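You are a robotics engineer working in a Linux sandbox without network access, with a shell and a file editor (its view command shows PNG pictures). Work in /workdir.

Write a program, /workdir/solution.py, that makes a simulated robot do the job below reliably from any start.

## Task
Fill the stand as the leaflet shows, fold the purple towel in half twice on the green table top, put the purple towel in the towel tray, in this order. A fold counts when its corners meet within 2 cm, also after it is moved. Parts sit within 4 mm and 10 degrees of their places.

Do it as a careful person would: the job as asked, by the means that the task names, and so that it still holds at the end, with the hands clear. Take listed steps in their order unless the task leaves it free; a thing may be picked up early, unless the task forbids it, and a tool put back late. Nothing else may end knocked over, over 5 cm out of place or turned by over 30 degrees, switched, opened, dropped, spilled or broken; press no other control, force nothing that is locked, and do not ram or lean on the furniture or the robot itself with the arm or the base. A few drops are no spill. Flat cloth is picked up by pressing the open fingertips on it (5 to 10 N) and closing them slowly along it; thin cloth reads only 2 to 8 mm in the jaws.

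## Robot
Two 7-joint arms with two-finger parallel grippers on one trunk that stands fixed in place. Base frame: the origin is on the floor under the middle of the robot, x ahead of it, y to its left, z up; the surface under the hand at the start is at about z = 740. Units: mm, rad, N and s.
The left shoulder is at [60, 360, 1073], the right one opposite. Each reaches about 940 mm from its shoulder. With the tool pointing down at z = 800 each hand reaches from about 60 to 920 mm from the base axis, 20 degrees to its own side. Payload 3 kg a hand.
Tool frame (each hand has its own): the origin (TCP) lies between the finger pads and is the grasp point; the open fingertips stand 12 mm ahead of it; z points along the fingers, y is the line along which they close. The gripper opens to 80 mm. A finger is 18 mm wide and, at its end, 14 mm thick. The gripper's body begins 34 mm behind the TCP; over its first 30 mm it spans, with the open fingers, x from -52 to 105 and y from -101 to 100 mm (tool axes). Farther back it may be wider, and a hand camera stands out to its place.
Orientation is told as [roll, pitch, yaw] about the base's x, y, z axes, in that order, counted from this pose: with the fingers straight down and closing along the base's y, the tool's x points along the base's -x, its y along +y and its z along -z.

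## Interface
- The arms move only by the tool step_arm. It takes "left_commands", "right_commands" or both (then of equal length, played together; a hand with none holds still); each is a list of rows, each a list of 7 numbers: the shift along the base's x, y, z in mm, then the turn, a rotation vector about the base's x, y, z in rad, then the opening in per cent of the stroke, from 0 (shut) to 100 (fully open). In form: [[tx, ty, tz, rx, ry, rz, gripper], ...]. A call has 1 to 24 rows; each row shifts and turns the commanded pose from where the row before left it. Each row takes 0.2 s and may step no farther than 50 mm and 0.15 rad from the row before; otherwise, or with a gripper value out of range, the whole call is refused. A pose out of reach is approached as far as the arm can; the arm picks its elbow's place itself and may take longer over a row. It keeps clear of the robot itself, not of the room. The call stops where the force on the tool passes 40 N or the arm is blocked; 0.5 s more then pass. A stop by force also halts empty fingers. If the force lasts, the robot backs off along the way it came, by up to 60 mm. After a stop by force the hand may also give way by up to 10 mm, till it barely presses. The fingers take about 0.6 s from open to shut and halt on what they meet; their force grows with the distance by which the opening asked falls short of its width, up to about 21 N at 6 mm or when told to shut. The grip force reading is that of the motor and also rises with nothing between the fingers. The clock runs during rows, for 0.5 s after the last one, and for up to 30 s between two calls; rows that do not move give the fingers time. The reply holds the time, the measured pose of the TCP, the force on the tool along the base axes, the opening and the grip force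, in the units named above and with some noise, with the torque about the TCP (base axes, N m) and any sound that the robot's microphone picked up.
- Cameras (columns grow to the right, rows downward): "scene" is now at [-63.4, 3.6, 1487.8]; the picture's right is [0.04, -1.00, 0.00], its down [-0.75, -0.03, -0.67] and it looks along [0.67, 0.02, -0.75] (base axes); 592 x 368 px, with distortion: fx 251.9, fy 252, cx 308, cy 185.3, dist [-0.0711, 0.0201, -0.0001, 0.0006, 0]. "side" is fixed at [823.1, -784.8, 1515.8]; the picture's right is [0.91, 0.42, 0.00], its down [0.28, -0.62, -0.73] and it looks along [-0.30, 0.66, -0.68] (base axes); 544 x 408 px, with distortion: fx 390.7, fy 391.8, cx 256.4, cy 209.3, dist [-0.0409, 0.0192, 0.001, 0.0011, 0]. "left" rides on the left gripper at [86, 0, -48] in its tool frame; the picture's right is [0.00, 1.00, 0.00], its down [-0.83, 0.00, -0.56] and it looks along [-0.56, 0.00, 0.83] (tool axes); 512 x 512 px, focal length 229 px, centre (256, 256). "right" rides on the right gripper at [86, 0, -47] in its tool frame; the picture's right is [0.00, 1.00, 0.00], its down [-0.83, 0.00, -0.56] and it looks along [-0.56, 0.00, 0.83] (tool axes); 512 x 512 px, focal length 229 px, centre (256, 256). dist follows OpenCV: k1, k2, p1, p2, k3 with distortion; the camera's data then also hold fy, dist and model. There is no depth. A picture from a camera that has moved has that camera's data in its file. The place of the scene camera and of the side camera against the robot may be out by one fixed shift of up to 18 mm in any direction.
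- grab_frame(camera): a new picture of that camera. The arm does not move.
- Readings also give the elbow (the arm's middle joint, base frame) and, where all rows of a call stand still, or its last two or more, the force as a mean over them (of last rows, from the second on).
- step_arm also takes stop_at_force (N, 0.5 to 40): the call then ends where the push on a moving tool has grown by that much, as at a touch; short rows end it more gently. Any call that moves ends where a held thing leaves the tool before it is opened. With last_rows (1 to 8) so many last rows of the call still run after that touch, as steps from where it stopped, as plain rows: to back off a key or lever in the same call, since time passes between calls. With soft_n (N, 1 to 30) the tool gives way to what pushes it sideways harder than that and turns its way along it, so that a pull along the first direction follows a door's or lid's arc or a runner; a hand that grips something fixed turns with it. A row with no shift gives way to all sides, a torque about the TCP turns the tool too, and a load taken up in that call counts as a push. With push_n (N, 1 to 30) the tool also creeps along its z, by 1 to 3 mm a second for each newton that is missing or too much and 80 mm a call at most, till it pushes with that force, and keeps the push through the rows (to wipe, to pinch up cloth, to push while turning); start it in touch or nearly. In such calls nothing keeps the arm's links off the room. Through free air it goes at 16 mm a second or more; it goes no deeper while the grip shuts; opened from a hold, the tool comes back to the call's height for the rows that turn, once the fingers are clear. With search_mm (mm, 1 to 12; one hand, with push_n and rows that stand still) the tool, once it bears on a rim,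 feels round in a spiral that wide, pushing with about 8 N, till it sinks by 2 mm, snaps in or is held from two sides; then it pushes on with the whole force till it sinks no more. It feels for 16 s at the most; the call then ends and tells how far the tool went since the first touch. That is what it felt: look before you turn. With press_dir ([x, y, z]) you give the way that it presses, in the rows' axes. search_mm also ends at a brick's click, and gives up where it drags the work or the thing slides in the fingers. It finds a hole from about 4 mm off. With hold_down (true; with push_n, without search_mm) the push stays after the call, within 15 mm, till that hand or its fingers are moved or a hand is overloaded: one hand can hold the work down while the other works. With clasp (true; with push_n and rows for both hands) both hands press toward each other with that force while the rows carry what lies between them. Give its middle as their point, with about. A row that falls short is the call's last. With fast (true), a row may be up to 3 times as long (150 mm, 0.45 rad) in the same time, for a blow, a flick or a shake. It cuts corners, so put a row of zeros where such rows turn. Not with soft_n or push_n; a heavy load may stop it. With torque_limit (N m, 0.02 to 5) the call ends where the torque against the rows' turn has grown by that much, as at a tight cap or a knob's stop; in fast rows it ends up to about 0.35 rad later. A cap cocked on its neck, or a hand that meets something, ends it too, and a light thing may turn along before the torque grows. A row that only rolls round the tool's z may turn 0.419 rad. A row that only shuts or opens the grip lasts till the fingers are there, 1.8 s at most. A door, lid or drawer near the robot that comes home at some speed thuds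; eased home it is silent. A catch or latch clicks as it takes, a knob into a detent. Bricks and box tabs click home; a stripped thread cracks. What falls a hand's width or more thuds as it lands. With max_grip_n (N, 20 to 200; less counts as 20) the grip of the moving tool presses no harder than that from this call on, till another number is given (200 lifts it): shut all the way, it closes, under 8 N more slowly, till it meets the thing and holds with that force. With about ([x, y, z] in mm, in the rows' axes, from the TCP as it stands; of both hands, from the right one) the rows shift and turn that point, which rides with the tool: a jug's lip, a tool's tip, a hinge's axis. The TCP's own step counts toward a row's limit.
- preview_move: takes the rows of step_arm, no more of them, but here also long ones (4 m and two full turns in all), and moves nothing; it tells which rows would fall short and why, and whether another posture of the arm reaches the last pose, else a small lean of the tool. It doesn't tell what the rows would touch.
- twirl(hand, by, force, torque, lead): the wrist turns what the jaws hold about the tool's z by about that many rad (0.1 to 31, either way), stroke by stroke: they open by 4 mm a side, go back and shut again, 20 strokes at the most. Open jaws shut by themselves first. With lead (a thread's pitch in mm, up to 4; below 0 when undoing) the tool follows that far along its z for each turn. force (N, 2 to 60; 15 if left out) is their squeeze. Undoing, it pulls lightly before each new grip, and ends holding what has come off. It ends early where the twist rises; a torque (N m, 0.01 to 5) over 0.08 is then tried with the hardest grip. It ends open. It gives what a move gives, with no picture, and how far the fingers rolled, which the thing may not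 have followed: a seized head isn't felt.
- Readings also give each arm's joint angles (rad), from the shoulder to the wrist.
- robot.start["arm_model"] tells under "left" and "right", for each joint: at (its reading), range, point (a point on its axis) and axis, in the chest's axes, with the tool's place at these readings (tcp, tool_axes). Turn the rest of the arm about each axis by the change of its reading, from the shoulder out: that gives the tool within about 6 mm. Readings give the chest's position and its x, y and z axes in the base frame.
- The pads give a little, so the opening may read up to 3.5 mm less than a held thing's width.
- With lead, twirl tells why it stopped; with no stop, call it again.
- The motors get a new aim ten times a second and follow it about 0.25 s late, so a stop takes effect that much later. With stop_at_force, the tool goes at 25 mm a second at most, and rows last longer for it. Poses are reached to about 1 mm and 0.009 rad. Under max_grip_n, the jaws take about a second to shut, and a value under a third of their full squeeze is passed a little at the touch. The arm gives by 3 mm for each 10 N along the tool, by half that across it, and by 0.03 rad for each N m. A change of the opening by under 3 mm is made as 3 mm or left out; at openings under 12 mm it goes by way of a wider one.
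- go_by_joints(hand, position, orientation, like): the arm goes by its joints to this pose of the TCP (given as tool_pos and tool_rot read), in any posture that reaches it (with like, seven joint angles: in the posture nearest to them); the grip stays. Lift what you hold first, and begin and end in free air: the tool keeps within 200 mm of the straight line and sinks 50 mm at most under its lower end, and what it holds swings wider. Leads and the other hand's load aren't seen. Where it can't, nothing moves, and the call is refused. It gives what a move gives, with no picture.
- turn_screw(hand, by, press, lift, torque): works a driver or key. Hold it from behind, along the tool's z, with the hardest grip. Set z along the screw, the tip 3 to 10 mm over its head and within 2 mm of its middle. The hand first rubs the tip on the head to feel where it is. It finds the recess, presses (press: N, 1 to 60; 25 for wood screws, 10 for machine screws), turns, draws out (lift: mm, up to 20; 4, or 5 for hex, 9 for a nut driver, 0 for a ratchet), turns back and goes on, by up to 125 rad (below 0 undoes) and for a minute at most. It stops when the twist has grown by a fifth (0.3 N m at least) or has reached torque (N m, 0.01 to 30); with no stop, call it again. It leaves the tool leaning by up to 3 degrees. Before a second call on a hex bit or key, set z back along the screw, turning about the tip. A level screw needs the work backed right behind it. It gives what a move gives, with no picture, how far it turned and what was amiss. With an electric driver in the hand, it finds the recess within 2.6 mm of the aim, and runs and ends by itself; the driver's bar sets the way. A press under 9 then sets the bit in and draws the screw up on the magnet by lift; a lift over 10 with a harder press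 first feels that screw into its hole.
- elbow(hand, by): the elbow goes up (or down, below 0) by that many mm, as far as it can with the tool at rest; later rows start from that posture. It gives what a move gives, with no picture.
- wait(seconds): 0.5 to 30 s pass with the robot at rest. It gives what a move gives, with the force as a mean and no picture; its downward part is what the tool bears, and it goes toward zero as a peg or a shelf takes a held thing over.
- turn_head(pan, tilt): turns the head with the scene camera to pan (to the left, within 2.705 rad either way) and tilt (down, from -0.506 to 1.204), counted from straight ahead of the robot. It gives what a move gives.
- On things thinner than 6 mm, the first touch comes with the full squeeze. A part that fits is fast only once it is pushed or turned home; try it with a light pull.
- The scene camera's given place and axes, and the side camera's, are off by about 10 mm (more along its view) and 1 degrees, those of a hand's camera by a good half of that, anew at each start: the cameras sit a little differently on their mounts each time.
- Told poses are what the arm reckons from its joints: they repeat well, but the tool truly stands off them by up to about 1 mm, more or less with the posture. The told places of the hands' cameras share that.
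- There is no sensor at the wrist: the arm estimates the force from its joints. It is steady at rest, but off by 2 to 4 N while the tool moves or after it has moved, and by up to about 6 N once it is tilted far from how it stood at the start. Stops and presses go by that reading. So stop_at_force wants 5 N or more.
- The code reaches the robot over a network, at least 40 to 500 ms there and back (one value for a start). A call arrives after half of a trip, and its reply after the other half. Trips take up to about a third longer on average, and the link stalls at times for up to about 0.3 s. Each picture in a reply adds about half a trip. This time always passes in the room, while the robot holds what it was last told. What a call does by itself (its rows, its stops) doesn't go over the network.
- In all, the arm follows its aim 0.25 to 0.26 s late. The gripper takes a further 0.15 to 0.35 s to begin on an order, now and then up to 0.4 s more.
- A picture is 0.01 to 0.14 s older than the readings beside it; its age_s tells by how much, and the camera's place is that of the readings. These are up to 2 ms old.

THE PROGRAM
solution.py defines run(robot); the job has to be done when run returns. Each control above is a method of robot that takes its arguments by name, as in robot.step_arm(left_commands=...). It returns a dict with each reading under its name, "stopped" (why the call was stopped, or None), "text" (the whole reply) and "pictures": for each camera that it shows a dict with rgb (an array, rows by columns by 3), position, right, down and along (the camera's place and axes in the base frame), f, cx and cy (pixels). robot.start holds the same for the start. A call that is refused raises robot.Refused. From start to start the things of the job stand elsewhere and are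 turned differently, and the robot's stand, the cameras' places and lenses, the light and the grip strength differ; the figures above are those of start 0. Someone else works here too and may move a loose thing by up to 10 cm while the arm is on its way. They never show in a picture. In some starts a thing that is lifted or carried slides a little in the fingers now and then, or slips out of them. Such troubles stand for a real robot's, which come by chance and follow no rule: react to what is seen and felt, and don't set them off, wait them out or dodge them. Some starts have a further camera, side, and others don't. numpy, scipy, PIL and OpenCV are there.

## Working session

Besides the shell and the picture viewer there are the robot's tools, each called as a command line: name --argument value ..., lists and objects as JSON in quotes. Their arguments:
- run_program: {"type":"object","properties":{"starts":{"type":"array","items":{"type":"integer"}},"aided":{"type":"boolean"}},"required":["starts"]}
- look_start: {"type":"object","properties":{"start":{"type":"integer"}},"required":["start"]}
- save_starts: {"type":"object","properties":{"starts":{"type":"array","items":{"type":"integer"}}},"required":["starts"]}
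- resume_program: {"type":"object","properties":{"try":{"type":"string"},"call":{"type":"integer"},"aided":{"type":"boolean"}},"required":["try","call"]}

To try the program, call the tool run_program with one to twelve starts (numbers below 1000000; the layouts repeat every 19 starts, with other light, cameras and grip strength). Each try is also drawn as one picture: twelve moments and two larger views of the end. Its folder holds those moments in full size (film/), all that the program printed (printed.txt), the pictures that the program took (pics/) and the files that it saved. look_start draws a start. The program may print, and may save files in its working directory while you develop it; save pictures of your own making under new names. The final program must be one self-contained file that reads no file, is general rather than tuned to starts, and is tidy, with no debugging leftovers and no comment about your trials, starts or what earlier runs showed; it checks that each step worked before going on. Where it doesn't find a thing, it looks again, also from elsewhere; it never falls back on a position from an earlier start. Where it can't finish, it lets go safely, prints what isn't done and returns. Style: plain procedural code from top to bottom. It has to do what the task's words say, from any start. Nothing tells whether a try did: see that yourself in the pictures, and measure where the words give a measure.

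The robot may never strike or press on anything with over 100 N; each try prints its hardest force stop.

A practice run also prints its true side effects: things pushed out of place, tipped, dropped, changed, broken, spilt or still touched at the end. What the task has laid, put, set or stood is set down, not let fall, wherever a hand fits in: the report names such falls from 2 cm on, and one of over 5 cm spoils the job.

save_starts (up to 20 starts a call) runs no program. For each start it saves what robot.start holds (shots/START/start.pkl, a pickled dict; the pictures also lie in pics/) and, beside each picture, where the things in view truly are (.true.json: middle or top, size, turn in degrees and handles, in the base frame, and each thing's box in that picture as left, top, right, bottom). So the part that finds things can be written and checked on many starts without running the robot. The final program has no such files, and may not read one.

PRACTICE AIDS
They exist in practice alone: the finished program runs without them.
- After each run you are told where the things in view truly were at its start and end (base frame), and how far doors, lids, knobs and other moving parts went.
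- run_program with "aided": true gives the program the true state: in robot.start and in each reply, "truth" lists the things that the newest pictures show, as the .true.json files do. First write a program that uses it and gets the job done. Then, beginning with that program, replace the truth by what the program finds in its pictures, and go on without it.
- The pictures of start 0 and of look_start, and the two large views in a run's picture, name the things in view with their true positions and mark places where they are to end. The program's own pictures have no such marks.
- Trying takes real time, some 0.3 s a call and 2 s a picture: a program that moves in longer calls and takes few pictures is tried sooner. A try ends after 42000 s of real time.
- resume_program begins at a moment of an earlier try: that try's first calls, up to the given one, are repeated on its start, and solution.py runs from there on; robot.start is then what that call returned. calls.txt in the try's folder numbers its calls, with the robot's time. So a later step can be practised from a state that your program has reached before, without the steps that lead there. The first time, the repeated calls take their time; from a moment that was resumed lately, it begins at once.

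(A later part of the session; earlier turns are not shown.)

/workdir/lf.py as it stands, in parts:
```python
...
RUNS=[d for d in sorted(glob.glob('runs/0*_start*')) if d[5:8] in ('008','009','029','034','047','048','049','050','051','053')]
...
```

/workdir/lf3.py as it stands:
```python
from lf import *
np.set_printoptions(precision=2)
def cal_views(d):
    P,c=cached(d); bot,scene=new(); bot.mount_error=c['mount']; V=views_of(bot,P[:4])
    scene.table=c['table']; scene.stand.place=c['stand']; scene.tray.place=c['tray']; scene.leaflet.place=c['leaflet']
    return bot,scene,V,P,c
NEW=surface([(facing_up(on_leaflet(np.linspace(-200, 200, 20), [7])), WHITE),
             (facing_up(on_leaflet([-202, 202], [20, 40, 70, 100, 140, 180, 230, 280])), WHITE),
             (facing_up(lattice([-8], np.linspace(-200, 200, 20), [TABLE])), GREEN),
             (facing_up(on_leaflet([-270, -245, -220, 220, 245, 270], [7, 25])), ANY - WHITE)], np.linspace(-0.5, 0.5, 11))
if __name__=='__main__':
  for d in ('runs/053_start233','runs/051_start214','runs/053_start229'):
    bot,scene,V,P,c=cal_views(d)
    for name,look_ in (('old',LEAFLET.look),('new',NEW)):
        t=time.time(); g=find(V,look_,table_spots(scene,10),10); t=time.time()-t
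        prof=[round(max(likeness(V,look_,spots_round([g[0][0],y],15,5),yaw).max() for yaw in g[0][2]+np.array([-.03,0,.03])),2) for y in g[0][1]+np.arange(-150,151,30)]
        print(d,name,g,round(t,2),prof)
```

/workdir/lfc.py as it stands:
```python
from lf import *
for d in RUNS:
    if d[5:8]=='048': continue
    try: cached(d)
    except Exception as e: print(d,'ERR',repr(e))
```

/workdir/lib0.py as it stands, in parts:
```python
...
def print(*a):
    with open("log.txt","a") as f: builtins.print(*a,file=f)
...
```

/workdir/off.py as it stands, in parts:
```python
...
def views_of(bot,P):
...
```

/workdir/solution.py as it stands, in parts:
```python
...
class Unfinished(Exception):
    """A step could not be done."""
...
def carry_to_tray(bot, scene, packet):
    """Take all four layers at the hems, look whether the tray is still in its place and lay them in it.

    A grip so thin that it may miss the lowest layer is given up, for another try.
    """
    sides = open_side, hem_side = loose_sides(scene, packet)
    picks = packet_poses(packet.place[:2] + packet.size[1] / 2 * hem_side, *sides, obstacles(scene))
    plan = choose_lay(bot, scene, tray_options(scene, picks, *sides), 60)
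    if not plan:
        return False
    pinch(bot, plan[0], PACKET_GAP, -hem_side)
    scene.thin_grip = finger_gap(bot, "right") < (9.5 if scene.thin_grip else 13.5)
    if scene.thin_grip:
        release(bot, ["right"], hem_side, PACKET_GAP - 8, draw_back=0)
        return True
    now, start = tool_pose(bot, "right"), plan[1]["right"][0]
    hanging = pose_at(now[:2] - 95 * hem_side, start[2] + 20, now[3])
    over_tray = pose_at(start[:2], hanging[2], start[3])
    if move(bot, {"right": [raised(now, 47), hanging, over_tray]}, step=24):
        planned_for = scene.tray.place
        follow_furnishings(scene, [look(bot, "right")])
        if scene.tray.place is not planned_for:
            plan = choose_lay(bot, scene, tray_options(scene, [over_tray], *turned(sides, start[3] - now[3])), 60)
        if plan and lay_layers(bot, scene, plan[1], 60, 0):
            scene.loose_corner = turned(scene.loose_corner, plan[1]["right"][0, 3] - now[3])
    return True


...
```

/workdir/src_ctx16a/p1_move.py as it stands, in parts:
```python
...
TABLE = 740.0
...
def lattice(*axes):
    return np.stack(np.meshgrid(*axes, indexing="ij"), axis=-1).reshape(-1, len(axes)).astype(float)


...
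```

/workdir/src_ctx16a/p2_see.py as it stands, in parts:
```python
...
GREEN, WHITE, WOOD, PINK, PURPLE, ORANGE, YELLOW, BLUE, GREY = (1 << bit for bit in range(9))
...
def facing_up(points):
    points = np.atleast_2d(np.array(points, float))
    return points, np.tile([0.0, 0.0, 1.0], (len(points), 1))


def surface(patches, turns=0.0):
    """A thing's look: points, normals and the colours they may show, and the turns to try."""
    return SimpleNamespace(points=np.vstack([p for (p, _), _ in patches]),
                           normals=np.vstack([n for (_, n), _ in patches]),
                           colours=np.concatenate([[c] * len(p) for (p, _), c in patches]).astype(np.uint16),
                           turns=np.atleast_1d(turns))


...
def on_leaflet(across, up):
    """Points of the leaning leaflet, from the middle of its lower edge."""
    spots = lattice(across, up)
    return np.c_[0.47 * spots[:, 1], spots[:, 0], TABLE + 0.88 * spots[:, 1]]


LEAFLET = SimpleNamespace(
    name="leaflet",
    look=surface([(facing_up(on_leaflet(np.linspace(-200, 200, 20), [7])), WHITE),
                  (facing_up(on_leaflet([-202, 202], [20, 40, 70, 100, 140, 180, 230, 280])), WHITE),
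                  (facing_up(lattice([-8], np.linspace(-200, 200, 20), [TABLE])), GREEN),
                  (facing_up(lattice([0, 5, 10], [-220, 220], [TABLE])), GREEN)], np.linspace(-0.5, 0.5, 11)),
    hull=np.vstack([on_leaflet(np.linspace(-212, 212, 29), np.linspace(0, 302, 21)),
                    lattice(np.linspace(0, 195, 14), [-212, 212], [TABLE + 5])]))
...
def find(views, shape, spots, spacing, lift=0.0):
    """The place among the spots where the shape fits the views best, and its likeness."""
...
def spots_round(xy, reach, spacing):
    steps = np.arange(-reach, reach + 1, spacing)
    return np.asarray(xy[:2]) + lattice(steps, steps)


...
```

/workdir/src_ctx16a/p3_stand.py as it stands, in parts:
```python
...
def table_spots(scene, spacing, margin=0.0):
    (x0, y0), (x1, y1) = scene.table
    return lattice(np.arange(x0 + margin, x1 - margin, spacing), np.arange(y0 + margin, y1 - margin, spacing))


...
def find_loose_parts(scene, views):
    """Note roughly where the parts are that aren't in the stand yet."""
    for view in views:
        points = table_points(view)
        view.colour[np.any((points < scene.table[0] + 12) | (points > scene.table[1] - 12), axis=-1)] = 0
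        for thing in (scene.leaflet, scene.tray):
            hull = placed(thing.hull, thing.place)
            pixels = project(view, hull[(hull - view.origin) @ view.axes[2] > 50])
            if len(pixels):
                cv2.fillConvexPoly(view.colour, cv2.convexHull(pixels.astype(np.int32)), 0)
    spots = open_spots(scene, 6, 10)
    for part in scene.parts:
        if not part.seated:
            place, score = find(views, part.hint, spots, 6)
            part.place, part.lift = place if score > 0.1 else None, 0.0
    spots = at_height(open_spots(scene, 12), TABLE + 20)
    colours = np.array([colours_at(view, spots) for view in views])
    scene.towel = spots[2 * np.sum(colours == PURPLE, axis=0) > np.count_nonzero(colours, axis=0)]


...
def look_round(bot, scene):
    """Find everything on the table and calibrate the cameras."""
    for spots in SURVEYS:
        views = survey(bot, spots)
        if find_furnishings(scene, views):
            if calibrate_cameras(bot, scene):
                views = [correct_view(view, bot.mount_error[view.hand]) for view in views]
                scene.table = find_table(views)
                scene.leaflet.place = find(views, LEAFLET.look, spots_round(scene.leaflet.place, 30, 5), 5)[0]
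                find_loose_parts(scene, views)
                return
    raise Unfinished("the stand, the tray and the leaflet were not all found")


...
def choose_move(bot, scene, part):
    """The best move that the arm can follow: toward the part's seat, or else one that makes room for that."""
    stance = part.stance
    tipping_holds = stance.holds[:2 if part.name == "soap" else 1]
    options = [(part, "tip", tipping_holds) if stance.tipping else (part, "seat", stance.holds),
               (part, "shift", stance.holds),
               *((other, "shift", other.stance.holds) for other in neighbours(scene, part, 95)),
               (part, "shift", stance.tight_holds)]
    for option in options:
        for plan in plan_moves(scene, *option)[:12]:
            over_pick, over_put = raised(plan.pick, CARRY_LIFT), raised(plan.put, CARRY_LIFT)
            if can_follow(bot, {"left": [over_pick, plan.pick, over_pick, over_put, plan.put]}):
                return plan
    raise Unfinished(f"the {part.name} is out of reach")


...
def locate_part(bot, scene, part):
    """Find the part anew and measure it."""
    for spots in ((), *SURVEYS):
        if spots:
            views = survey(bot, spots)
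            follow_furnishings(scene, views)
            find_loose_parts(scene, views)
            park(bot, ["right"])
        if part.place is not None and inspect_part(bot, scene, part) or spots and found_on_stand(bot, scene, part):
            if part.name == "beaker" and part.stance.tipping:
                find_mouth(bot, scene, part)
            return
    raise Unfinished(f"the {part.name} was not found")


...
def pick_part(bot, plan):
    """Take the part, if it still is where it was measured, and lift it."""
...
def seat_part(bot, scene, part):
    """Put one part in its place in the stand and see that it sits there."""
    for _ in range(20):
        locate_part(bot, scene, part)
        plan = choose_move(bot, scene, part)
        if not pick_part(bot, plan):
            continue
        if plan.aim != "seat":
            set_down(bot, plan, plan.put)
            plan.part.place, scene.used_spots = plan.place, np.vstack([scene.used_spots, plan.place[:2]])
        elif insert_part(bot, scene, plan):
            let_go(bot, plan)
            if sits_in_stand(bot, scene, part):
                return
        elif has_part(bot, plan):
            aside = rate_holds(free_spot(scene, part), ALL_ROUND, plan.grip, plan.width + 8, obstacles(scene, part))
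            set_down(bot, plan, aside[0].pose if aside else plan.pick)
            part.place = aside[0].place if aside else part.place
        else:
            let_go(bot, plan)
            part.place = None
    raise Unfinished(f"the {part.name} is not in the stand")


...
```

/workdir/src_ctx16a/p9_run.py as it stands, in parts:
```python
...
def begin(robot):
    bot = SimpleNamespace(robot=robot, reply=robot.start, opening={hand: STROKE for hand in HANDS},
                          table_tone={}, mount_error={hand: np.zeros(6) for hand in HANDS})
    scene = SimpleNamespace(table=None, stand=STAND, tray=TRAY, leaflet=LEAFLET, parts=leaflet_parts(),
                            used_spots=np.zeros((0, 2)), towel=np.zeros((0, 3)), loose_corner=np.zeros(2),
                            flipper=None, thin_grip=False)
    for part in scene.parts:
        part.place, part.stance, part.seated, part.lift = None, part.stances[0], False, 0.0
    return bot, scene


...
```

```bash
cd /workdir && cat src/p4_spread.py
```

```text
# ---------------------------------------------------------------- seeing the towel

TOWEL_LENGTH, TOWEL_WIDTH = 457.0, 274.0
DIAGONAL = float(np.hypot(TOWEL_LENGTH, TOWEL_WIDTH))
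STRIP, PACKET = (136.0, 452.0), (138.0, 228.0)
CELL = 2.0
SPACING = 3.0


def even_outline(points):
    """A closed line as evenly spaced points, counterclockwise."""
    points = gaussian_filter1d(points, 1.0, axis=0, mode="wrap")
    points = points if cv2.contourArea(points.astype(np.float32), True) > 0 else points[::-1]
    points = np.vstack([points, points[:1]])
    lengths = np.r_[0, np.cumsum(np.linalg.norm(np.diff(points, axis=0), axis=1))]
    marks = np.arange(0, lengths[-1], SPACING)
    return np.c_[np.interp(marks, lengths, points[:, 0]), np.interp(marks, lengths, points[:, 1])]


def fit_line(points):
    """The direction of the best line, from the first point to the last, and the scatter about it."""
    _, spread, directions = np.linalg.svd(points - points.mean(axis=0))
    return directions[0] * np.sign(directions[0] @ (points[-1] - points[0])), spread[1] / np.sqrt(len(points))


def outline_corners(outline, cloth):
    """Where the outline juts out: the tip, its angle and legs, the way inward and how unlike a flat corner it is."""
    back, ahead = np.roll(outline, 12, axis=0) - outline, np.roll(outline, -12, axis=0) - outline
    angles = (np.arctan2(back[:, 1], back[:, 0]) - np.arctan2(ahead[:, 1], ahead[:, 0])) % (2 * np.pi)
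    corners = []
    for index in np.flatnonzero((angles == minimum_filter1d(angles, 21, mode="wrap")) & (angles < 2.4)):
        legs, scatter = zip(*(fit_line(np.take(outline, index + way * np.arange(3, 24), axis=0, mode="wrap"))
                              for way in (1, -1)))
        near = cloth[np.linalg.norm(cloth - outline[index], axis=1) < 60]
        corners.append(SimpleNamespace(tip=outline[index], angle=angles[index], legs=legs,
                                       inward=unit(near.mean(axis=0) - outline[index]),
                                       flaw=abs(legs[0] @ legs[1]) / 0.3 + max(scatter) / 3))
    return corners


def towel_shape(scene, views, z=TABLE + 4):
    """What the views show of the towel from above, at this height; None where they show none."""
    (x0, y0), (x1, y1) = scene.table
    xs, ys = np.arange(x0 - 40, x1, CELL), np.arange(y0, y1, CELL)
    cells = lattice(xs, ys).reshape(len(xs), len(ys), 2)
    tint = np.fmin.reduce([sample(view, view.tone[..., :2].min(axis=2), at_height(cells, z)) for view in views])
    patch = binary_fill_holes(largest_patch(tint > 0.24))
    if patch.sum() * CELL ** 2 < 5000:
        return None
    fine = cv2.resize(patch.astype(np.uint8) * 255, None, fx=4, fy=4, interpolation=cv2.INTER_LINEAR) > 127
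    border = max(cv2.findContours(fine.astype(np.uint8), cv2.RETR_EXTERNAL, cv2.CHAIN_APPROX_NONE)[0], key=len)
    outline = even_outline(cells[0, 0] + CELL * (border[::4, 0, ::-1] - 1.5) / 4)
    cloth = cells[patch]
    place, half = best_rectangle(outline)
    return SimpleNamespace(views=views, outline=outline, cloth=cloth, middle=cloth.mean(axis=0), place=place,
                           size=2 * half, area=len(cloth) * CELL ** 2, corners=outline_corners(outline, cloth),
                           whole=np.isfinite(tint[binary_dilation(patch)]).all())


def best_rectangle(outline):
    """The rectangle that fits the outline: its place, with y along its length, and its half sizes."""
    middle, sizes, degrees = cv2.minAreaRect(outline.astype(np.float32))
    yaw = near_angle(np.radians(degrees) + (np.pi / 2 if sizes[0] > sizes[1] else 0), 0.0, np.pi)
    fit = least_squares(lambda v: np.max(np.abs(turned(outline - v[:2], -v[2])) - v[3:], axis=1),
                        [*middle, yaw, min(sizes) / 2, max(sizes) / 2], loss="soft_l1", x_scale=[1, 1, 0.01, 1, 1])
    return fit.x[:3], fit.x[3:]


def rectangle_corners(towel):
    """The outline's four corners: near and far at its right end, near and far at its left end."""
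    corners = []
    for along, across in lattice([-1, 1], [-1, 1]):
        index = np.argmax(towel.outline @ turned((across, along), towel.place[2]))
        legs = [np.take(towel.outline, index + way * np.arange(3, 12), axis=0, mode="wrap") for way in (1, -1)]
        local = [turned(leg - towel.place[:2], -towel.place[2]) for leg in legs]
        side, end = local if along * across < 0 else local[::-1]
        corners.append(placed((side[:, 0].mean(), end[:, 1].mean()), towel.place))
    return np.reshape(corners, (2, 2, 2))


def raggedness(towel):
    """How far the outline and its rectangle lie from each other at the worst."""
    local, half = turned(towel.outline - towel.place[:2], -towel.place[2]), towel.size / 2
    at_corners = np.linalg.norm(local - lattice([-1, 1], [-1, 1])[:, None] * half, axis=2).min(axis=1)
    return max(np.abs(np.max(np.abs(local) - half, axis=1)).max(), at_corners.max())


def lies_flat(towel):
    return np.abs(towel.size - (TOWEL_WIDTH, TOWEL_LENGTH)).max() < 10 and raggedness(towel) < 12


def edge_share(towel, start, end):
    """The share of the line between two points along which an edge of the cloth shows."""
    across = np.arange(-20, 21, 2.0)[:, None] * heading(bearing(end - start) + np.pi / 2)
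    probes = at_height(np.linspace(start, end, 36)[3:-3, None] + across, TABLE + 8)
    values = np.array([sample(view, view.tone[..., 2], probes) for view in towel.views])
    return np.mean(np.any(np.abs(values[..., 2:] - values[..., :-2]) > 0.07, axis=(0, 2)))


def within_reach(hand, pose):
    """The pose, shifted toward the shoulder or away from it as far as the arm needs."""
    for _ in range(40):
        outward = pose[:2] - shoulder(hand)[:2]
        if reach_margin(hand, pose) < 10:
            pose = shifted(pose, 10 * unit(outward) * np.sign(400 - np.linalg.norm(outward)))
    return pose


def see_towel(bot, scene, z=TABLE + 4):
    """Look at the towel from above with both hands."""
    for hand in HANDS:
        unwind_arm(bot, hand)
    views = []
    for shift in (0, 0, -120, 120):
        middle = scene.towel[:, :2].mean(axis=0) if len(scene.towel) else np.array([520.0, -50.0])
        spots = {hand: middle + (60 + shift, 170 * SIDE[hand]) for hand in HANDS}
        goals = {hand: within_reach(hand, pose_at(spots[hand], 1110, 0.0, 0.3)) for hand in HANDS}
        if not travel(bot, goals, opening=STROKE):
            park(bot, HANDS)
            travel(bot, goals, opening=STROKE)
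        views += [look(bot, hand) for hand in HANDS]
        towel = towel_shape(scene, views, z)
        scene.towel = at_height(towel.cloth[::40], TABLE + 10) if towel else np.zeros((0, 3))
        if towel and towel.whole:
            follow_furnishings(scene, views)
            return towel
    raise Unfinished("the towel was not found")


# ---------------------------------------------------------------- handling cloth

TOUCH = TABLE + 15
PINCH_GAP = 42.0
FOLD_GAP = 48.0
CLOSING_STEP = 3.6
HEM = PINCH_GAP / 2 + 10
INSET = 22.0
LEAN, STEEP_LEAN = 0.28, 0.44
STILL = np.zeros(2)


def holding(bot):
    """The hands that have something between their shut fingers."""
    return [hand for hand in HANDS if not bot.opening[hand] and finger_gap(bot, hand) > 1.2]


def pinch(bot, poses, gap=PINCH_GAP, inward=STILL):
    """Press the open fingertips on the cloth and close them along it; the one that lies inward stays in place."""
    if not travel(bot, {hand: raised(pose, 25) for hand, pose in poses.items()}, opening=gap):
        return
    move(bot, poses, step=5, stop_at_force=7, max_grip_n=200)
    set_fingers(bot, poses, [gap] * 5, push_n=8)
    while gap > 0 and not set_fingers(bot, poses, [*np.arange(gap - CLOSING_STEP, 5, -CLOSING_STEP), 0],
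                                      inward * CLOSING_STEP / 2, push_n=8):
        gap = min(gap - 2 * CLOSING_STEP, max(finger_gap(bot, hand) for hand in poses))
    set_fingers(bot, poses, [0])


def take_hold(bot, scene, poses, inward):
    """Pinch with each hand; tells whether all hold cloth.

    A hand that gets several layers pinches again more narrowly; one that gets none goes farther inward.
    """
    points = obstacles(scene)
    for deeper, gap, turn in ((0, PINCH_GAP, 0.0), (4, 30.0, 0.0), (10, 50.0, 0.0), (22, 58.0, 0.5)):
        tries = {hand: shifted(pose, deeper * inward[hand]) + [0, 0, 0, turn * SIDE[hand], 0, 0]
                 for hand, pose in poses.items() if hand not in holding(bot)}
        if tries and hands_fit(tries, points, 5, gap):
            pinch(bot, tries, gap)
            move(bot, {hand: raised(tool_pose(bot, hand), 15) for hand in tries})
            overfull = [hand for hand in tries if not deeper and finger_gap(bot, hand) > 7.2]
            if overfull:
                release(bot, overfull)
    return set(poses) <= set(holding(bot))


def release(bot, hands, forward=STILL, gap=PINCH_GAP, draw_back=25.0):
    """Open the fingers, with the rear one staying in place, and lift them off the cloth."""
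    if not set_fingers(bot, hands, np.linspace(4, gap + 8, 5)[1:], forward * (gap / 2 - 4) / 4):
        set_fingers(bot, hands, [gap + 8])
    poses = {hand: tool_pose(bot, hand) for hand in hands}
    backs = {hand: pose - np.r_[draw_back * tool_axes(pose)[:, 2], 0, 0, 0] for hand, pose in poses.items()}
    move(bot, {hand: [back, at_level(back, max(back[2], TRAVEL))] for hand, back in backs.items()}, step=30)


def give_up_hold(bot):
    """Lower what the hands still hold until it bears on something, and open them."""
    poses = {hand: tool_pose(bot, hand) for hand in holding(bot)}
    if poses:
        lows = {hand: pose_at(pose, min(pose[2], TABLE + 140), pose[3]) for hand, pose in poses.items()}
        move(bot, lows, step=30)
        move(bot, {hand: at_level(pose, TABLE + 30) for hand, pose in lows.items()}, step=5, stop_at_force=7)
    shut = [hand for hand in HANDS if not bot.opening[hand]]
    if shut:
        release(bot, shut, gap=min(max(PINCH_GAP, *(finger_gap(bot, hand) for hand in shut)), STROKE - 8))


def drape_way(end, forward, hang, drag=55.0):
    """The poses that lay cloth, which hangs this far down from the hand, by drawing it forward to the end."""
    run = hang + drag - (end[2] - TABLE)
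    stations = ((run + drag, hang + 24), (run, hang), (run - 60, hang - 25), (run - 110, hang - 60))
    return np.array([at_level(shifted(end, -back * forward), TABLE + height) for back, height in stations] + [end])


def roll_toward(pose, way):
    """The sign of the roll that points the fingers this way."""
    return np.sign(heading(pose[3] + np.pi / 2) @ way)


def edge_poses(mat, across, span, z, lean=LEAN):
    """Both hands on a line along the mat, closing across it, with their cameras outward."""
    return {hand: pose_at(placed((across, SIDE[hand] * span / 2), mat), z, mat[2] - SIDE[hand] * np.pi / 2, lean)
            for hand in HANDS}


def hands_fit(poses, points, room, gap=PINCH_GAP):
    return all(can_take(hand, pose) and clearance(pose, gap, points) > room for hand, pose in poses.items())


def ways_fit(ways, points, room, gap=PINCH_GAP):
    return all(hands_fit({hand: pose}, points, room, gap) for hand in ways for pose in ways[hand])


def choose_mat(scene, width, near_length, far_length, workable):
    """A roomy, workable place for a towel of this size, with y along its near and its far side."""
    points = obstacles(scene)
    plan_view = points[np.unique(np.round(points[:, :2] / 12), axis=0, return_index=True)[1], :2]
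    corners = np.array([(-width, near_length), (-width, -near_length), (width, far_length), (width, -far_length)]) / 2
    front, back = max(scene.table[0, 0], 235), scene.table[1, 0]

    def rate(spots, yaw):
        local = turned(plan_view, -yaw) - turned(spots, -yaw)[:, None]
        length = (near_length + far_length) / 2 + (far_length - near_length) * local[..., 0] / width
        room = np.maximum(np.abs(local[..., 0]) - width / 2, np.abs(local[..., 1]) - length / 2).min(axis=1)
        tips = spots[:, None] + turned(corners, yaw)
        off_shoulders = np.linalg.norm(np.abs(tips) - shoulder("left")[:2], axis=2) - 250
        room = np.minimum(room, np.min([tips[..., 0] - front, back - tips[..., 0], off_shoulders], axis=(0, 2)))
        worth = (np.minimum(room, 35) + 2 * np.minimum(room, 10) - 20 * abs(yaw)
                 - 0.07 * np.linalg.norm(spots - (front + 190, 0), axis=1))
        return [(value, np.r_[spot, yaw]) for value, spot in zip(worth, spots)]

    def best(options):
        mats = (mat for _, mat in sorted(options, key=lambda option: -option[0])[:2500])
        return next((mat for mat in mats if workable(mat, points)), None)

    spots = lattice(np.arange(front + width / 2, min(front + 400, 760), 15), np.arange(-210, 211, 15))
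    rough = best([option for yaw in np.radians(np.arange(-30, 31, 10)) for option in rate(spots, yaw)])
    if rough is None:
        raise Unfinished("there is no room for the towel")
    return best([option for turn in (-0.09, 0, 0.09) for option in rate(spots_round(rough, 24, 3), rough[2] + turn)])


# ---------------------------------------------------------------- spreading the towel

EDGE_SPAN, DIAGONAL_SPAN = TOWEL_LENGTH - 2 * INSET, DIAGONAL - 70
LAST_HEIGHT, LAST_ROLL = 45.0, 0.5


def span_of(bot):
    return np.linalg.norm(tool_pose(bot, "left")[:3] - tool_pose(bot, "right")[:3])


def spreading_ways(mat, lead, span):
    """Ways that lay the hanging towel forward (lead 1) or backward (-1) on the mat.

    At their end the fingers point ahead, so that the hem beyond them isn't tucked under.
    """
    forward, ways = lead * heading(mat[2]), {}
    for hand, end in edge_poses(mat, lead * (TOWEL_WIDTH / 2 - HEM - 12), span, TABLE + LAST_HEIGHT).items():
        way = drape_way(end, forward, TOWEL_WIDTH - HEM + 20)
        way = np.insert(way, 4, 0.4 * way[3] + 0.6 * way[4], axis=0)
        way[4:, 5] = LAST_ROLL * roll_toward(end, forward)
        ways[hand] = [within_reach(hand, pose) for pose in way[:-1]] + [way[-1]]
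    return ways


def lay_between_hands(bot, mat, lead, longest):
    """Draw the towel taut between both hands, hanging free, and lay it down."""
    def starts(span):
        return {hand: way[0] for hand, way in spreading_ways(mat, lead, span).items()}

    poses = {hand: tool_pose(bot, hand) for hand in HANDS}
    move(bot, {hand: [at_level((3 * poses[hand] + start) / 4, max(poses[hand][2], TABLE + 170)), start]
               for hand, start in starts(min(span_of(bot), longest) - 8).items()}, step=30)
    taut = len(holding(bot)) < 2 or not move(bot, starts(longest), step=2.5, stop_at_force=6)
    ways = spreading_ways(mat, lead, span_of(bot) - 8 * taut)
    for stage in (slice(None), slice(-2, None)):
        if move(bot, {hand: way[stage] for hand, way in ways.items()}, step=22):
            release(bot, HANDS, lead * heading(mat[2]))
            return


def corner_pose(scene, hand, spot, yaw, turns=(0, 0.3, -0.3, 0.6, -0.6)):
    """A pose to pinch at the spot with about this yaw that keeps clear of other things; None if there is none."""
    points = obstacles(scene)
    tries = [pose_at(spot, TOUCH, wrist_yaw(hand, spot, yaw + turn), lean)
             for turn in turns for lean in (LEAN, 0.0, STEEP_LEAN)]
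    return next((pose for pose in tries if hands_fit({hand: pose}, points, 10)), None)


def tip_pose(scene, hand, corner):
    """A pose to pinch across a corner, if it can be with the camera toward the tip."""
    return corner_pose(scene, hand, corner.tip + 40 * corner.inward, bearing(corner.inward),
                       (0, 0.4, -0.4, 0.8, -0.8, np.pi, np.pi + 0.5, np.pi - 0.5))


def plan_edges(scene, towel):
    """Pairs of corners that look like the ends of a long edge, with the poses to pinch them."""
    plans = []
    for right, left in permutations(towel.corners, 2):
        chord = left.tip - right.tip
        distance, along = np.linalg.norm(chord), unit(chord)
        flat = [corner for corner, way in ((right, along), (left, -along))
                if corner.flaw < 1.4 and max(leg @ way for leg in corner.legs) > 0.97]
        if not (flat and along[1] > 0.55 and -75 < distance - TOWEL_LENGTH < 25):
            continue
        forward = turned(along, -np.pi / 2)
        lead = -np.sign(flat[0].inward @ forward)
        corners, poses = {"left": left, "right": right}, {}
        for hand, corner in corners.items():
            square = -SIDE[hand] * INSET * along - lead * HEM * forward
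            spot = corner.tip + (square if corner.flaw < 1.4 else 40 * corner.inward)
            poses[hand] = corner_pose(scene, hand, spot, bearing(-SIDE[hand] * along))
        if all(pose is not None for pose in poses.values()):
            worth = 3 * edge_share(towel, right.tip, left.tip) + len(flat) - abs(distance - TOWEL_LENGTH) / 60
            plans.append(SimpleNamespace(worth=worth, poses=poses, lead=lead,
                                         inward={hand: corner.inward for hand, corner in corners.items()}))
    return plans


def lay_by_edge(bot, scene, plan):
    """Take the towel by the ends of a long edge and lay it open."""
    def workable(mat, points):
        lines = (edge_poses(mat, across, EDGE_SPAN, TOUCH) for across in np.array([-1, 0, 1]) * (TOWEL_WIDTH / 2 - HEM))
        return (all(hands_fit(line, points, 6) for line in lines)
                and ways_fit(spreading_ways(mat, plan.lead, EDGE_SPAN), points, 5))

    mat = choose_mat(scene, TOWEL_WIDTH, TOWEL_LENGTH, TOWEL_LENGTH, workable)
    if take_hold(bot, scene, plan.poses, plan.inward):
        scene.towel = at_height(mat[None, :2], TABLE)
        lay_between_hands(bot, mat, plan.lead, EDGE_SPAN)


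def take_corner(bot, scene, corners):
    """Pinch the first of the corners that a hand can get at; returns that hand, or None."""
    for corner in corners:
        for hand in HANDS if corner.tip[1] > 60 else HANDS[::-1]:
            pose = tip_pose(scene, hand, corner)
            if pose is not None:
                park(bot, [OTHER[hand]])
                return hand if take_hold(bot, scene, {hand: pose}, {hand: corner.inward}) else None
    raise Unfinished("no corner of the towel is in reach")


def trail(bot, hand, mat, hang, last_height):
    """Hang the towel from the hand and lower it along the mat, so that its lowest tip trails; gives the way forward."""
    forward, now = SIDE[hand] * heading(mat[2] + np.pi / 2), tool_pose(bot, hand)
    end = pose_at(mat[:2] + 130 * forward, TABLE + last_height, mat[2] - SIDE[hand] * np.pi / 2)
    way = drape_way(end, forward, hang)
    way += within_reach(hand, way[0]) - way[0]
    move(bot, {hand: [raised(now, 80), at_level((now + way[0]) / 2, TABLE + 400), way[0]]}, step=30)
    move(bot, {hand: way[1:]}, step=22)
    return forward


def hindmost(corners, forward):
    return sorted(corners, key=lambda corner: corner.tip @ forward + 25 * corner.angle)


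def take_trailing_tip(bot, scene, hand, forward):
    """Pinch the tip that trails behind the other hand, if it lies far enough behind."""
    held = tool_pose(bot, OTHER[hand])
    over_tip = pose_at(held[:2] - 280 * forward, TABLE + 220, wrist_yaw(hand, held, held[3] + np.pi))
    if not travel(bot, {hand: within_reach(hand, over_tip)}, opening=STROKE):
        return False
    lying = towel_shape(scene, [look(bot, hand)], TABLE + 8)
    for corner in hindmost(lying.corners if lying else [], forward):
        pose = tip_pose(scene, hand, corner)
        if (held[:2] - corner.tip) @ forward > 145 and pose is not None:
            return take_hold(bot, scene, {hand: pose}, {hand: corner.inward})
    return False


def lay_by_diagonal(bot, scene, towel, flat_first):
    """Take the towel by two opposite corners, first by a pointed or a flat one, and lay it down.

    Wherever it hangs from, its lowest tip is a true corner; if it hangs short, that tip is taken instead.
    """
    mat = choose_mat(scene, TOWEL_WIDTH, DIAGONAL, DIAGONAL - 140,
                     lambda mat, points: ways_fit(spreading_ways(mat, -1, DIAGONAL_SPAN), points, 10))
    corners = sorted(towel.corners, key=lambda corner: 15 * corner.angle - np.linalg.norm(corner.tip - towel.middle)
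                     - corner.tip @ scene.loose_corner - 300 * (flat_first and corner.flaw < 1.0))
    for _ in range(3):
        hand = take_corner(bot, scene, corners)
        if not hand:
            return
        scene.towel = at_height(mat[None, :2], TABLE)
        forward = trail(bot, hand, mat, DIAGONAL - 25, 290)
        if hand not in holding(bot):
            return
        if take_trailing_tip(bot, scene, OTHER[hand], forward):
            lay_between_hands(bot, mat, -1, DIAGONAL_SPAN)
            return
        park(bot, [OTHER[hand]])
        trail(bot, hand, mat, 330, 45)
        give_up_hold(bot)
        corners = hindmost(see_towel(bot, scene).corners, forward)


def hem_poses(scene, towel):
    """Both hands on the middles of the flat towel's short hems; None if they don't fit there."""
    right, left = rectangle_corners(towel).mean(axis=1)
    line, span = np.r_[(right + left) / 2, bearing(left - right) - np.pi / 2], np.linalg.norm(left - right) - 2 * INSET
    tries = [edge_poses(line, 0, span, TOUCH, lean) for lean in (LEAN, STEEP_LEAN)]
    return next((poses for poses in tries if hands_fit(poses, obstacles(scene), 6, FOLD_GAP)), None)


def spread_towel(bot, scene):
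    """Lift and lay the towel by its corners until it lies flat, with room to fold it.

    Held by two opposite corners it comes to lie folded along the diagonal, which shows the ends of a long edge.
    Held by those it comes to lie open. The long edges take turns, which draws out the pleats that a pinch leaves.
    Where a flap stays wrapped round the edge, the flat corner gives the other diagonal.
    """
    best_share, idle, last_lead = 0.0, 0, 0
    while bot.reply["t"] < TIME_LIMIT:
        towel = see_towel(bot, scene)
        if lies_flat(towel) and hem_poses(scene, towel):
            return towel
        share = towel.area / (TOWEL_LENGTH * TOWEL_WIDTH)
        best_share, idle = (share, 0) if share > best_share + 0.04 else (best_share, idle + 1)
        plans = plan_edges(scene, towel) if idle < (2 if best_share < 0.8 else 8) else []
        if plans:
            plan = max(plans, key=lambda plan: plan.worth - 1.6 * (plan.lead == last_lead))
            lay_by_edge(bot, scene, plan)
            last_lead = plan.lead
        else:
            lay_by_diagonal(bot, scene, towel, flat_first=last_lead != 0)
            best_share, last_lead = 0.0, 0
        give_up_hold(bot)
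        scene.loose_corner = np.zeros(2)
    raise Unfinished("the towel could not be spread")
```

```bash
cd /workdir && cat > lf4.py <<'E'
from lf3 import *
import os,sys
def model(extra):
    return surface([(facing_up(on_leaflet(np.linspace(-200, 200, 20), [7])), WHITE),
             (facing_up(on_leaflet([-202, 202], [20, 40, 70, 100, 140, 180, 230, 280])), WHITE),
             (facing_up(lattice([-8], np.linspace(-200, 200, 20), [TABLE])), GREEN)]+extra, np.linspace(-0.5, 0.5, 11))
M={'old':LEAFLET.look,
   'wide':model([(facing_up(lattice([5, 15, 25], [-255, -238, -220, 220, 238, 255], [TABLE])), GREEN)])}
np.set_printoptions(precision=2)
for d in sorted(RUNS,key=lambda d:int(d.split('start')[1])%19):
    if not os.path.exists('/tmp/lf_'+d.split('/')[-1]+'.pkl'): continue
    s=int(d.split('start')[1])
    if d[5:8] not in sys.argv[1:]: continue
    bot,scene,V,P,c=cal_views(d); bot0,_=new(); V0=views_of(bot0,P[:4]); out=[]
    for name,look_ in M.items():
        r0,s0=find(V0,look_,table_spots(scene,10),10)
        g,sc=find(V,look_,spots_round(r0,150,5),5)
        far=spots_round(g,150,5); far=far[np.abs(far[:,1]-g[1])>45]
        out.append(f"{name}: first {r0[1]-g[1]:5.0f} {s0:.2f} final {g} {sc:.2f} rival {find(V,look_,far,5)[1]:.2f}")
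    print(s%19,d[5:],'was',c['leaflet'],' | '.join(out),flush=True)
E
OMP_NUM_THREADS=1 timeout 500 python3 lf4.py 053 051; ls /tmp/lf_* | wc -l; cat /tmp/lfc.txt
```

```text
0 053_start228 was [789.53 127.72   0.17] old: first    -1 1.00 final [789.53 127.34   0.17] 0.99 rival 0.82 | wide: first    -3 0.98 final [789.06 130.94   0.17] 0.98 rival 0.77
1 053_start229 was [712.45 350.24   0.08] old: first    -7 0.87 final [712.36 350.65   0.08] 1.00 rival 0.86 | wide: first    -8 0.87 final [712.97 350.14   0.08] 0.98 rival 0.81
2 053_start230 was [818.61 224.15  -0.11] old: first    -7 0.82 final [819.04 224.67  -0.11] 1.00 rival 0.87 | wide: first    -7 0.82 final [818.9  226.02  -0.11] 0.99 rival 0.81
3 051_start212 was [799.62 382.06   0.  ] old: first     4 0.89 final [799.94 382.17  -0.  ] 1.00 rival 0.87 | wide: first     7 0.89 final [799.45 378.3    0.  ] 0.99 rival 0.84
3 053_start231 was [799.54 383.49   0.02] old: first    -2 0.98 final [799.75 383.75   0.01] 1.00 rival 0.86 | wide: first     0 0.97 final [799.89 380.52   0.02] 0.99 rival 0.81
4 051_start213 was [782.48 262.91  -0.08] old: first     1 0.95 final [781.89 261.6   -0.07] 1.00 rival 0.89 | wide: first     1 0.95 final [782.35 263.03  -0.08] 0.99 rival 0.79
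4 053_start232 was [783.74 259.43  -0.08] old: first    -3 0.99 final [783.77 260.55  -0.08] 1.00 rival 0.89 | wide: first    -2 0.97 final [783.52 260.98  -0.08] 0.99 rival 0.85
5 051_start214 was [847.66 242.2   -0.09] old: first    -4 1.00 final [847.79 243.58  -0.09] 1.00 rival 0.89 | wide: first    -6 0.98 final [847.95 244.22  -0.1 ] 0.99 rival 0.81
5 053_start233 was [861.33 350.09  -0.11] old: first   129 0.80 final [850.54 239.34  -0.09] 1.00 rival 0.95 | wide: first    -1 0.84 final [850.3  240.87  -0.09] 1.00 rival 0.91
6 051_start215 was [829.2  347.62  -0.03] old: first    -6 0.95 final [828.5  347.62  -0.03] 0.95 rival 0.88 | wide: first    -6 0.93 final [829.33 346.38  -0.03] 0.95 rival 0.85
7 051_start216 was [731.33 185.83  -0.01] old: first    -2 0.93 final [731.21 185.83  -0.01] 1.00 rival 0.88 | wide: first    -4 0.93 final [730.67 186.04  -0.01] 0.99 rival 0.83
8 051_start217 was [807.   255.47  -0.1 ] old: first   -14 1.00 final [807.04 257.46  -0.1 ] 1.00 rival 0.98 | wide: first   -12 0.99 final [806.86 256.22  -0.1 ] 1.00 rival 0.86
9 051_start218 was [752.7 194.9   0. ] old: first    -3 0.99 final [752.56 194.31   0.  ] 1.00 rival 0.85 | wide: first    -2 0.98 final [752.72 195.24   0.  ] 0.99 rival 0.81
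10 051_start219 was [624.21 423.41   0.05] old: first     2 0.96 final [623.88 423.31   0.06] 1.00 rival 0.80 | wide: first     3 0.95 final [623.59 422.71   0.05] 0.98 rival 0.75
82
```

```bash
cd /workdir && python3 - <<'E'
import re
def sub(f,a,b):
    s=open(f).read(); assert s.count(a)==1,(f,a,s.count(a)); open(f,'w').write(s.replace(a,b))
sub('src/p2_see.py','''                  (facing_up(lattice([0, 5, 10], [-220, 220], [TABLE])), GREEN)], np.linspace(-0.5, 0.5, 11)),
''','''                  (facing_up(lattice([5, 15, 25], [-255, -238, -220, 220, 238, 255], [TABLE])), GREEN)],
                 np.linspace(-0.5, 0.5, 11)),
''')
sub('src/p3_stand.py','spots_round(scene.leaflet.place, 30, 5), 5)[0]','spots_round(scene.leaflet.place, 150, 5), 5)[0]')
sub('src/p3_stand.py','''    """Note roughly where the parts are that aren't in the stand yet."""
''','''    """Note roughly where the parts are that aren't in the stand yet.

    Places where there was twice no way to take a part are passed over: something else may look like it there.
    """
''')
sub('src/p3_stand.py','''            place, score = find(views, part.hint, spots, 6)
''','''            letdowns = np.sum(np.linalg.norm(spots[:, None] - part.dead_ends, axis=2) < 70, axis=1)
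            place, score = find(views, part.hint, spots[letdowns < 2], 6)
''')
sub('src/p3_stand.py','''    """The best move that the arm can follow: toward the part's seat, or else one that makes room for that."""
''','''    """The best move that the arm can follow: toward the part's seat, or else one that makes room for that; or None."""
''')
sub('src/p3_stand.py','''    raise Unfinished(f"the {part.name} is out of reach")
''','''    return None
''')
sub('src/p3_stand.py','''    raise Unfinished(f"the {part.name} was not found")
''','''    raise Unfinished(f"the {part.name} was not found within reach")
''')
sub('src/p3_stand.py','''        if not pick_part(bot, plan):
            continue
''','''        if not plan:
            part.place, part.dead_ends = None, np.vstack([part.dead_ends, part.place[:2]])
        if not (plan and pick_part(bot, plan)):
            continue
''')
sub('src/p9_run.py','''        part.place, part.stance, part.seated, part.lift = None, part.stances[0], False, 0.0
''','''        part.place, part.stance, part.seated, part.lift = None, part.stances[0], False, 0.0
        part.dead_ends = np.zeros((0, 2))
''')
E
./build.sh && diff solution_v1.py solution.py; awk 'length>120' solution.py; cat fake.py; cat full.py | head -40; ls /tmp/lf_* | wc -l; pgrep -f lfc.py
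```

```text
1855 solution.py
421c421,422
<                   (facing_up(lattice([0, 5, 10], [-220, 220], [TABLE])), GREEN)], np.linspace(-0.5, 0.5, 11)),
---
>                   (facing_up(lattice([5, 15, 25], [-255, -238, -220, 220, 238, 255], [TABLE])), GREEN)],
>                  np.linspace(-0.5, 0.5, 11)),
662c663,666
<     """Note roughly where the parts are that aren't in the stand yet."""
---
>     """Note roughly where the parts are that aren't in the stand yet.
> 
>     Places where there was twice no way to take a part are passed over: something else may look like it there.
>     """
674c678,679
<             place, score = find(views, part.hint, spots, 6)
---
>             letdowns = np.sum(np.linalg.norm(spots[:, None] - part.dead_ends, axis=2) < 70, axis=1)
>             place, score = find(views, part.hint, spots[letdowns < 2], 6)
741c746
<                 scene.leaflet.place = find(views, LEAFLET.look, spots_round(scene.leaflet.place, 30, 5), 5)[0]
---
>                 scene.leaflet.place = find(views, LEAFLET.look, spots_round(scene.leaflet.place, 150, 5), 5)[0]
845c850
<     """The best move that the arm can follow: toward the part's seat, or else one that makes room for that."""
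---
>     """The best move that the arm can follow: toward the part's seat, or else one that makes room for that; or None."""
857c862
<     raise Unfinished(f"the {part.name} is out of reach")
---
>     return None
943c948
<     raise Unfinished(f"the {part.name} was not found")
---
>     raise Unfinished(f"the {part.name} was not found within reach")
1054c1059,1061
<         if not pick_part(bot, plan):
---
>         if not plan:
>             part.place, part.dead_ends = None, np.vstack([part.dead_ends, part.place[:2]])
>         if not (plan and pick_part(bot, plan)):
1832a1840
>         part.dead_ends = np.zeros((0, 2))
# a kinematic stand-in for the robot, to exercise code paths offline
import sys,os,pickle,numpy as np
from scipy.spatial.transform import Rotation as Rn
os.makedirs('/tmp/999_start50',exist_ok=True)
S=pickle.load(open('/workdir/shots/12/start.pkl','rb')); P=pickle.load(open('/workdir/runs/034_start50/pics.pkl','rb'))
src=open('/workdir/solution.py').read(); os.chdir('/tmp/999_start50'); open('log.txt','w'); exec(src); exec(open('/workdir/src/state.py').read())
class Fake:
    Refused=type('Refused',(Exception,),{})
    def __init__(s): s.start=dict(S); s.r=dict(S); s.k=58; s.held=8.0; s.yaw={'left':0.,'right':0.}
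    def step_arm(s,**k):
        r=dict(s.r)
        for h in HANDS:
            rows=k.get(h+'_commands') or []; assert len(rows)<=24
            for row in rows:
                assert np.linalg.norm(row[:3])<=50 and np.linalg.norm(row[3:6])<=.15 and 0<=row[6]<=100,row
                r[h+'_tool_pos']=list(np.array(r[h+'_tool_pos'])+row[:3]); r[h+'_tool_rot']=list((Rn.from_rotvec(row[3:6])*Rn.from_euler('xyz',r[h+'_tool_rot'])).as_euler('xyz'))
                s.yaw[h]=near_angle(r[h+'_tool_rot'][2],s.yaw[h]); r[h+'_finger_gap']=max(row[6]*.8,s.held); r['t']+=.2
            j=list(r[h+'_joint angles']); j[6]=SIDE[h]*(s.yaw[h]-middle_yaw(h,np.array(r[h+'_tool_pos'])))-np.pi/4; r[h+'_joint angles']=j
        r['stopped']=None; r['text']=''; s.r=r; return r
    def preview_move(s,**k): return dict(text='ok')
    def grab_frame(s,camera):
        p=[p for p in P[s.k:s.k+2] if p['hand']==camera][0]; return dict(s.r,pictures={camera:p['pic']},truth=p['truth'])
# full.py run:start:idx,.. [cols] [size]: whole pictures
from off import *
ims=[]
for a in sys.argv[1].split():
    run,i,sel=a.split(':'); P=runpics(int(i),run)
    for k in sel.split(','):
        im=np.clip(P[int(k)]['pic']['rgb'][20:440,46:466]*1.35,0,255).astype(np.uint8).copy()
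        s=int(sys.argv[3]) if len(sys.argv)>3 else 320; im=cv2.resize(im,(s,s),interpolation=cv2.INTER_AREA)
        cv2.putText(im,f"{run}:{i}:{k} {P[int(k)]['hand'][0]}",(4,14),0,.5,(255,255,255)); ims.append(im)
tile(ims,int(sys.argv[2]) if len(sys.argv)>2 else 4,'v/a.png')
85
17683
```

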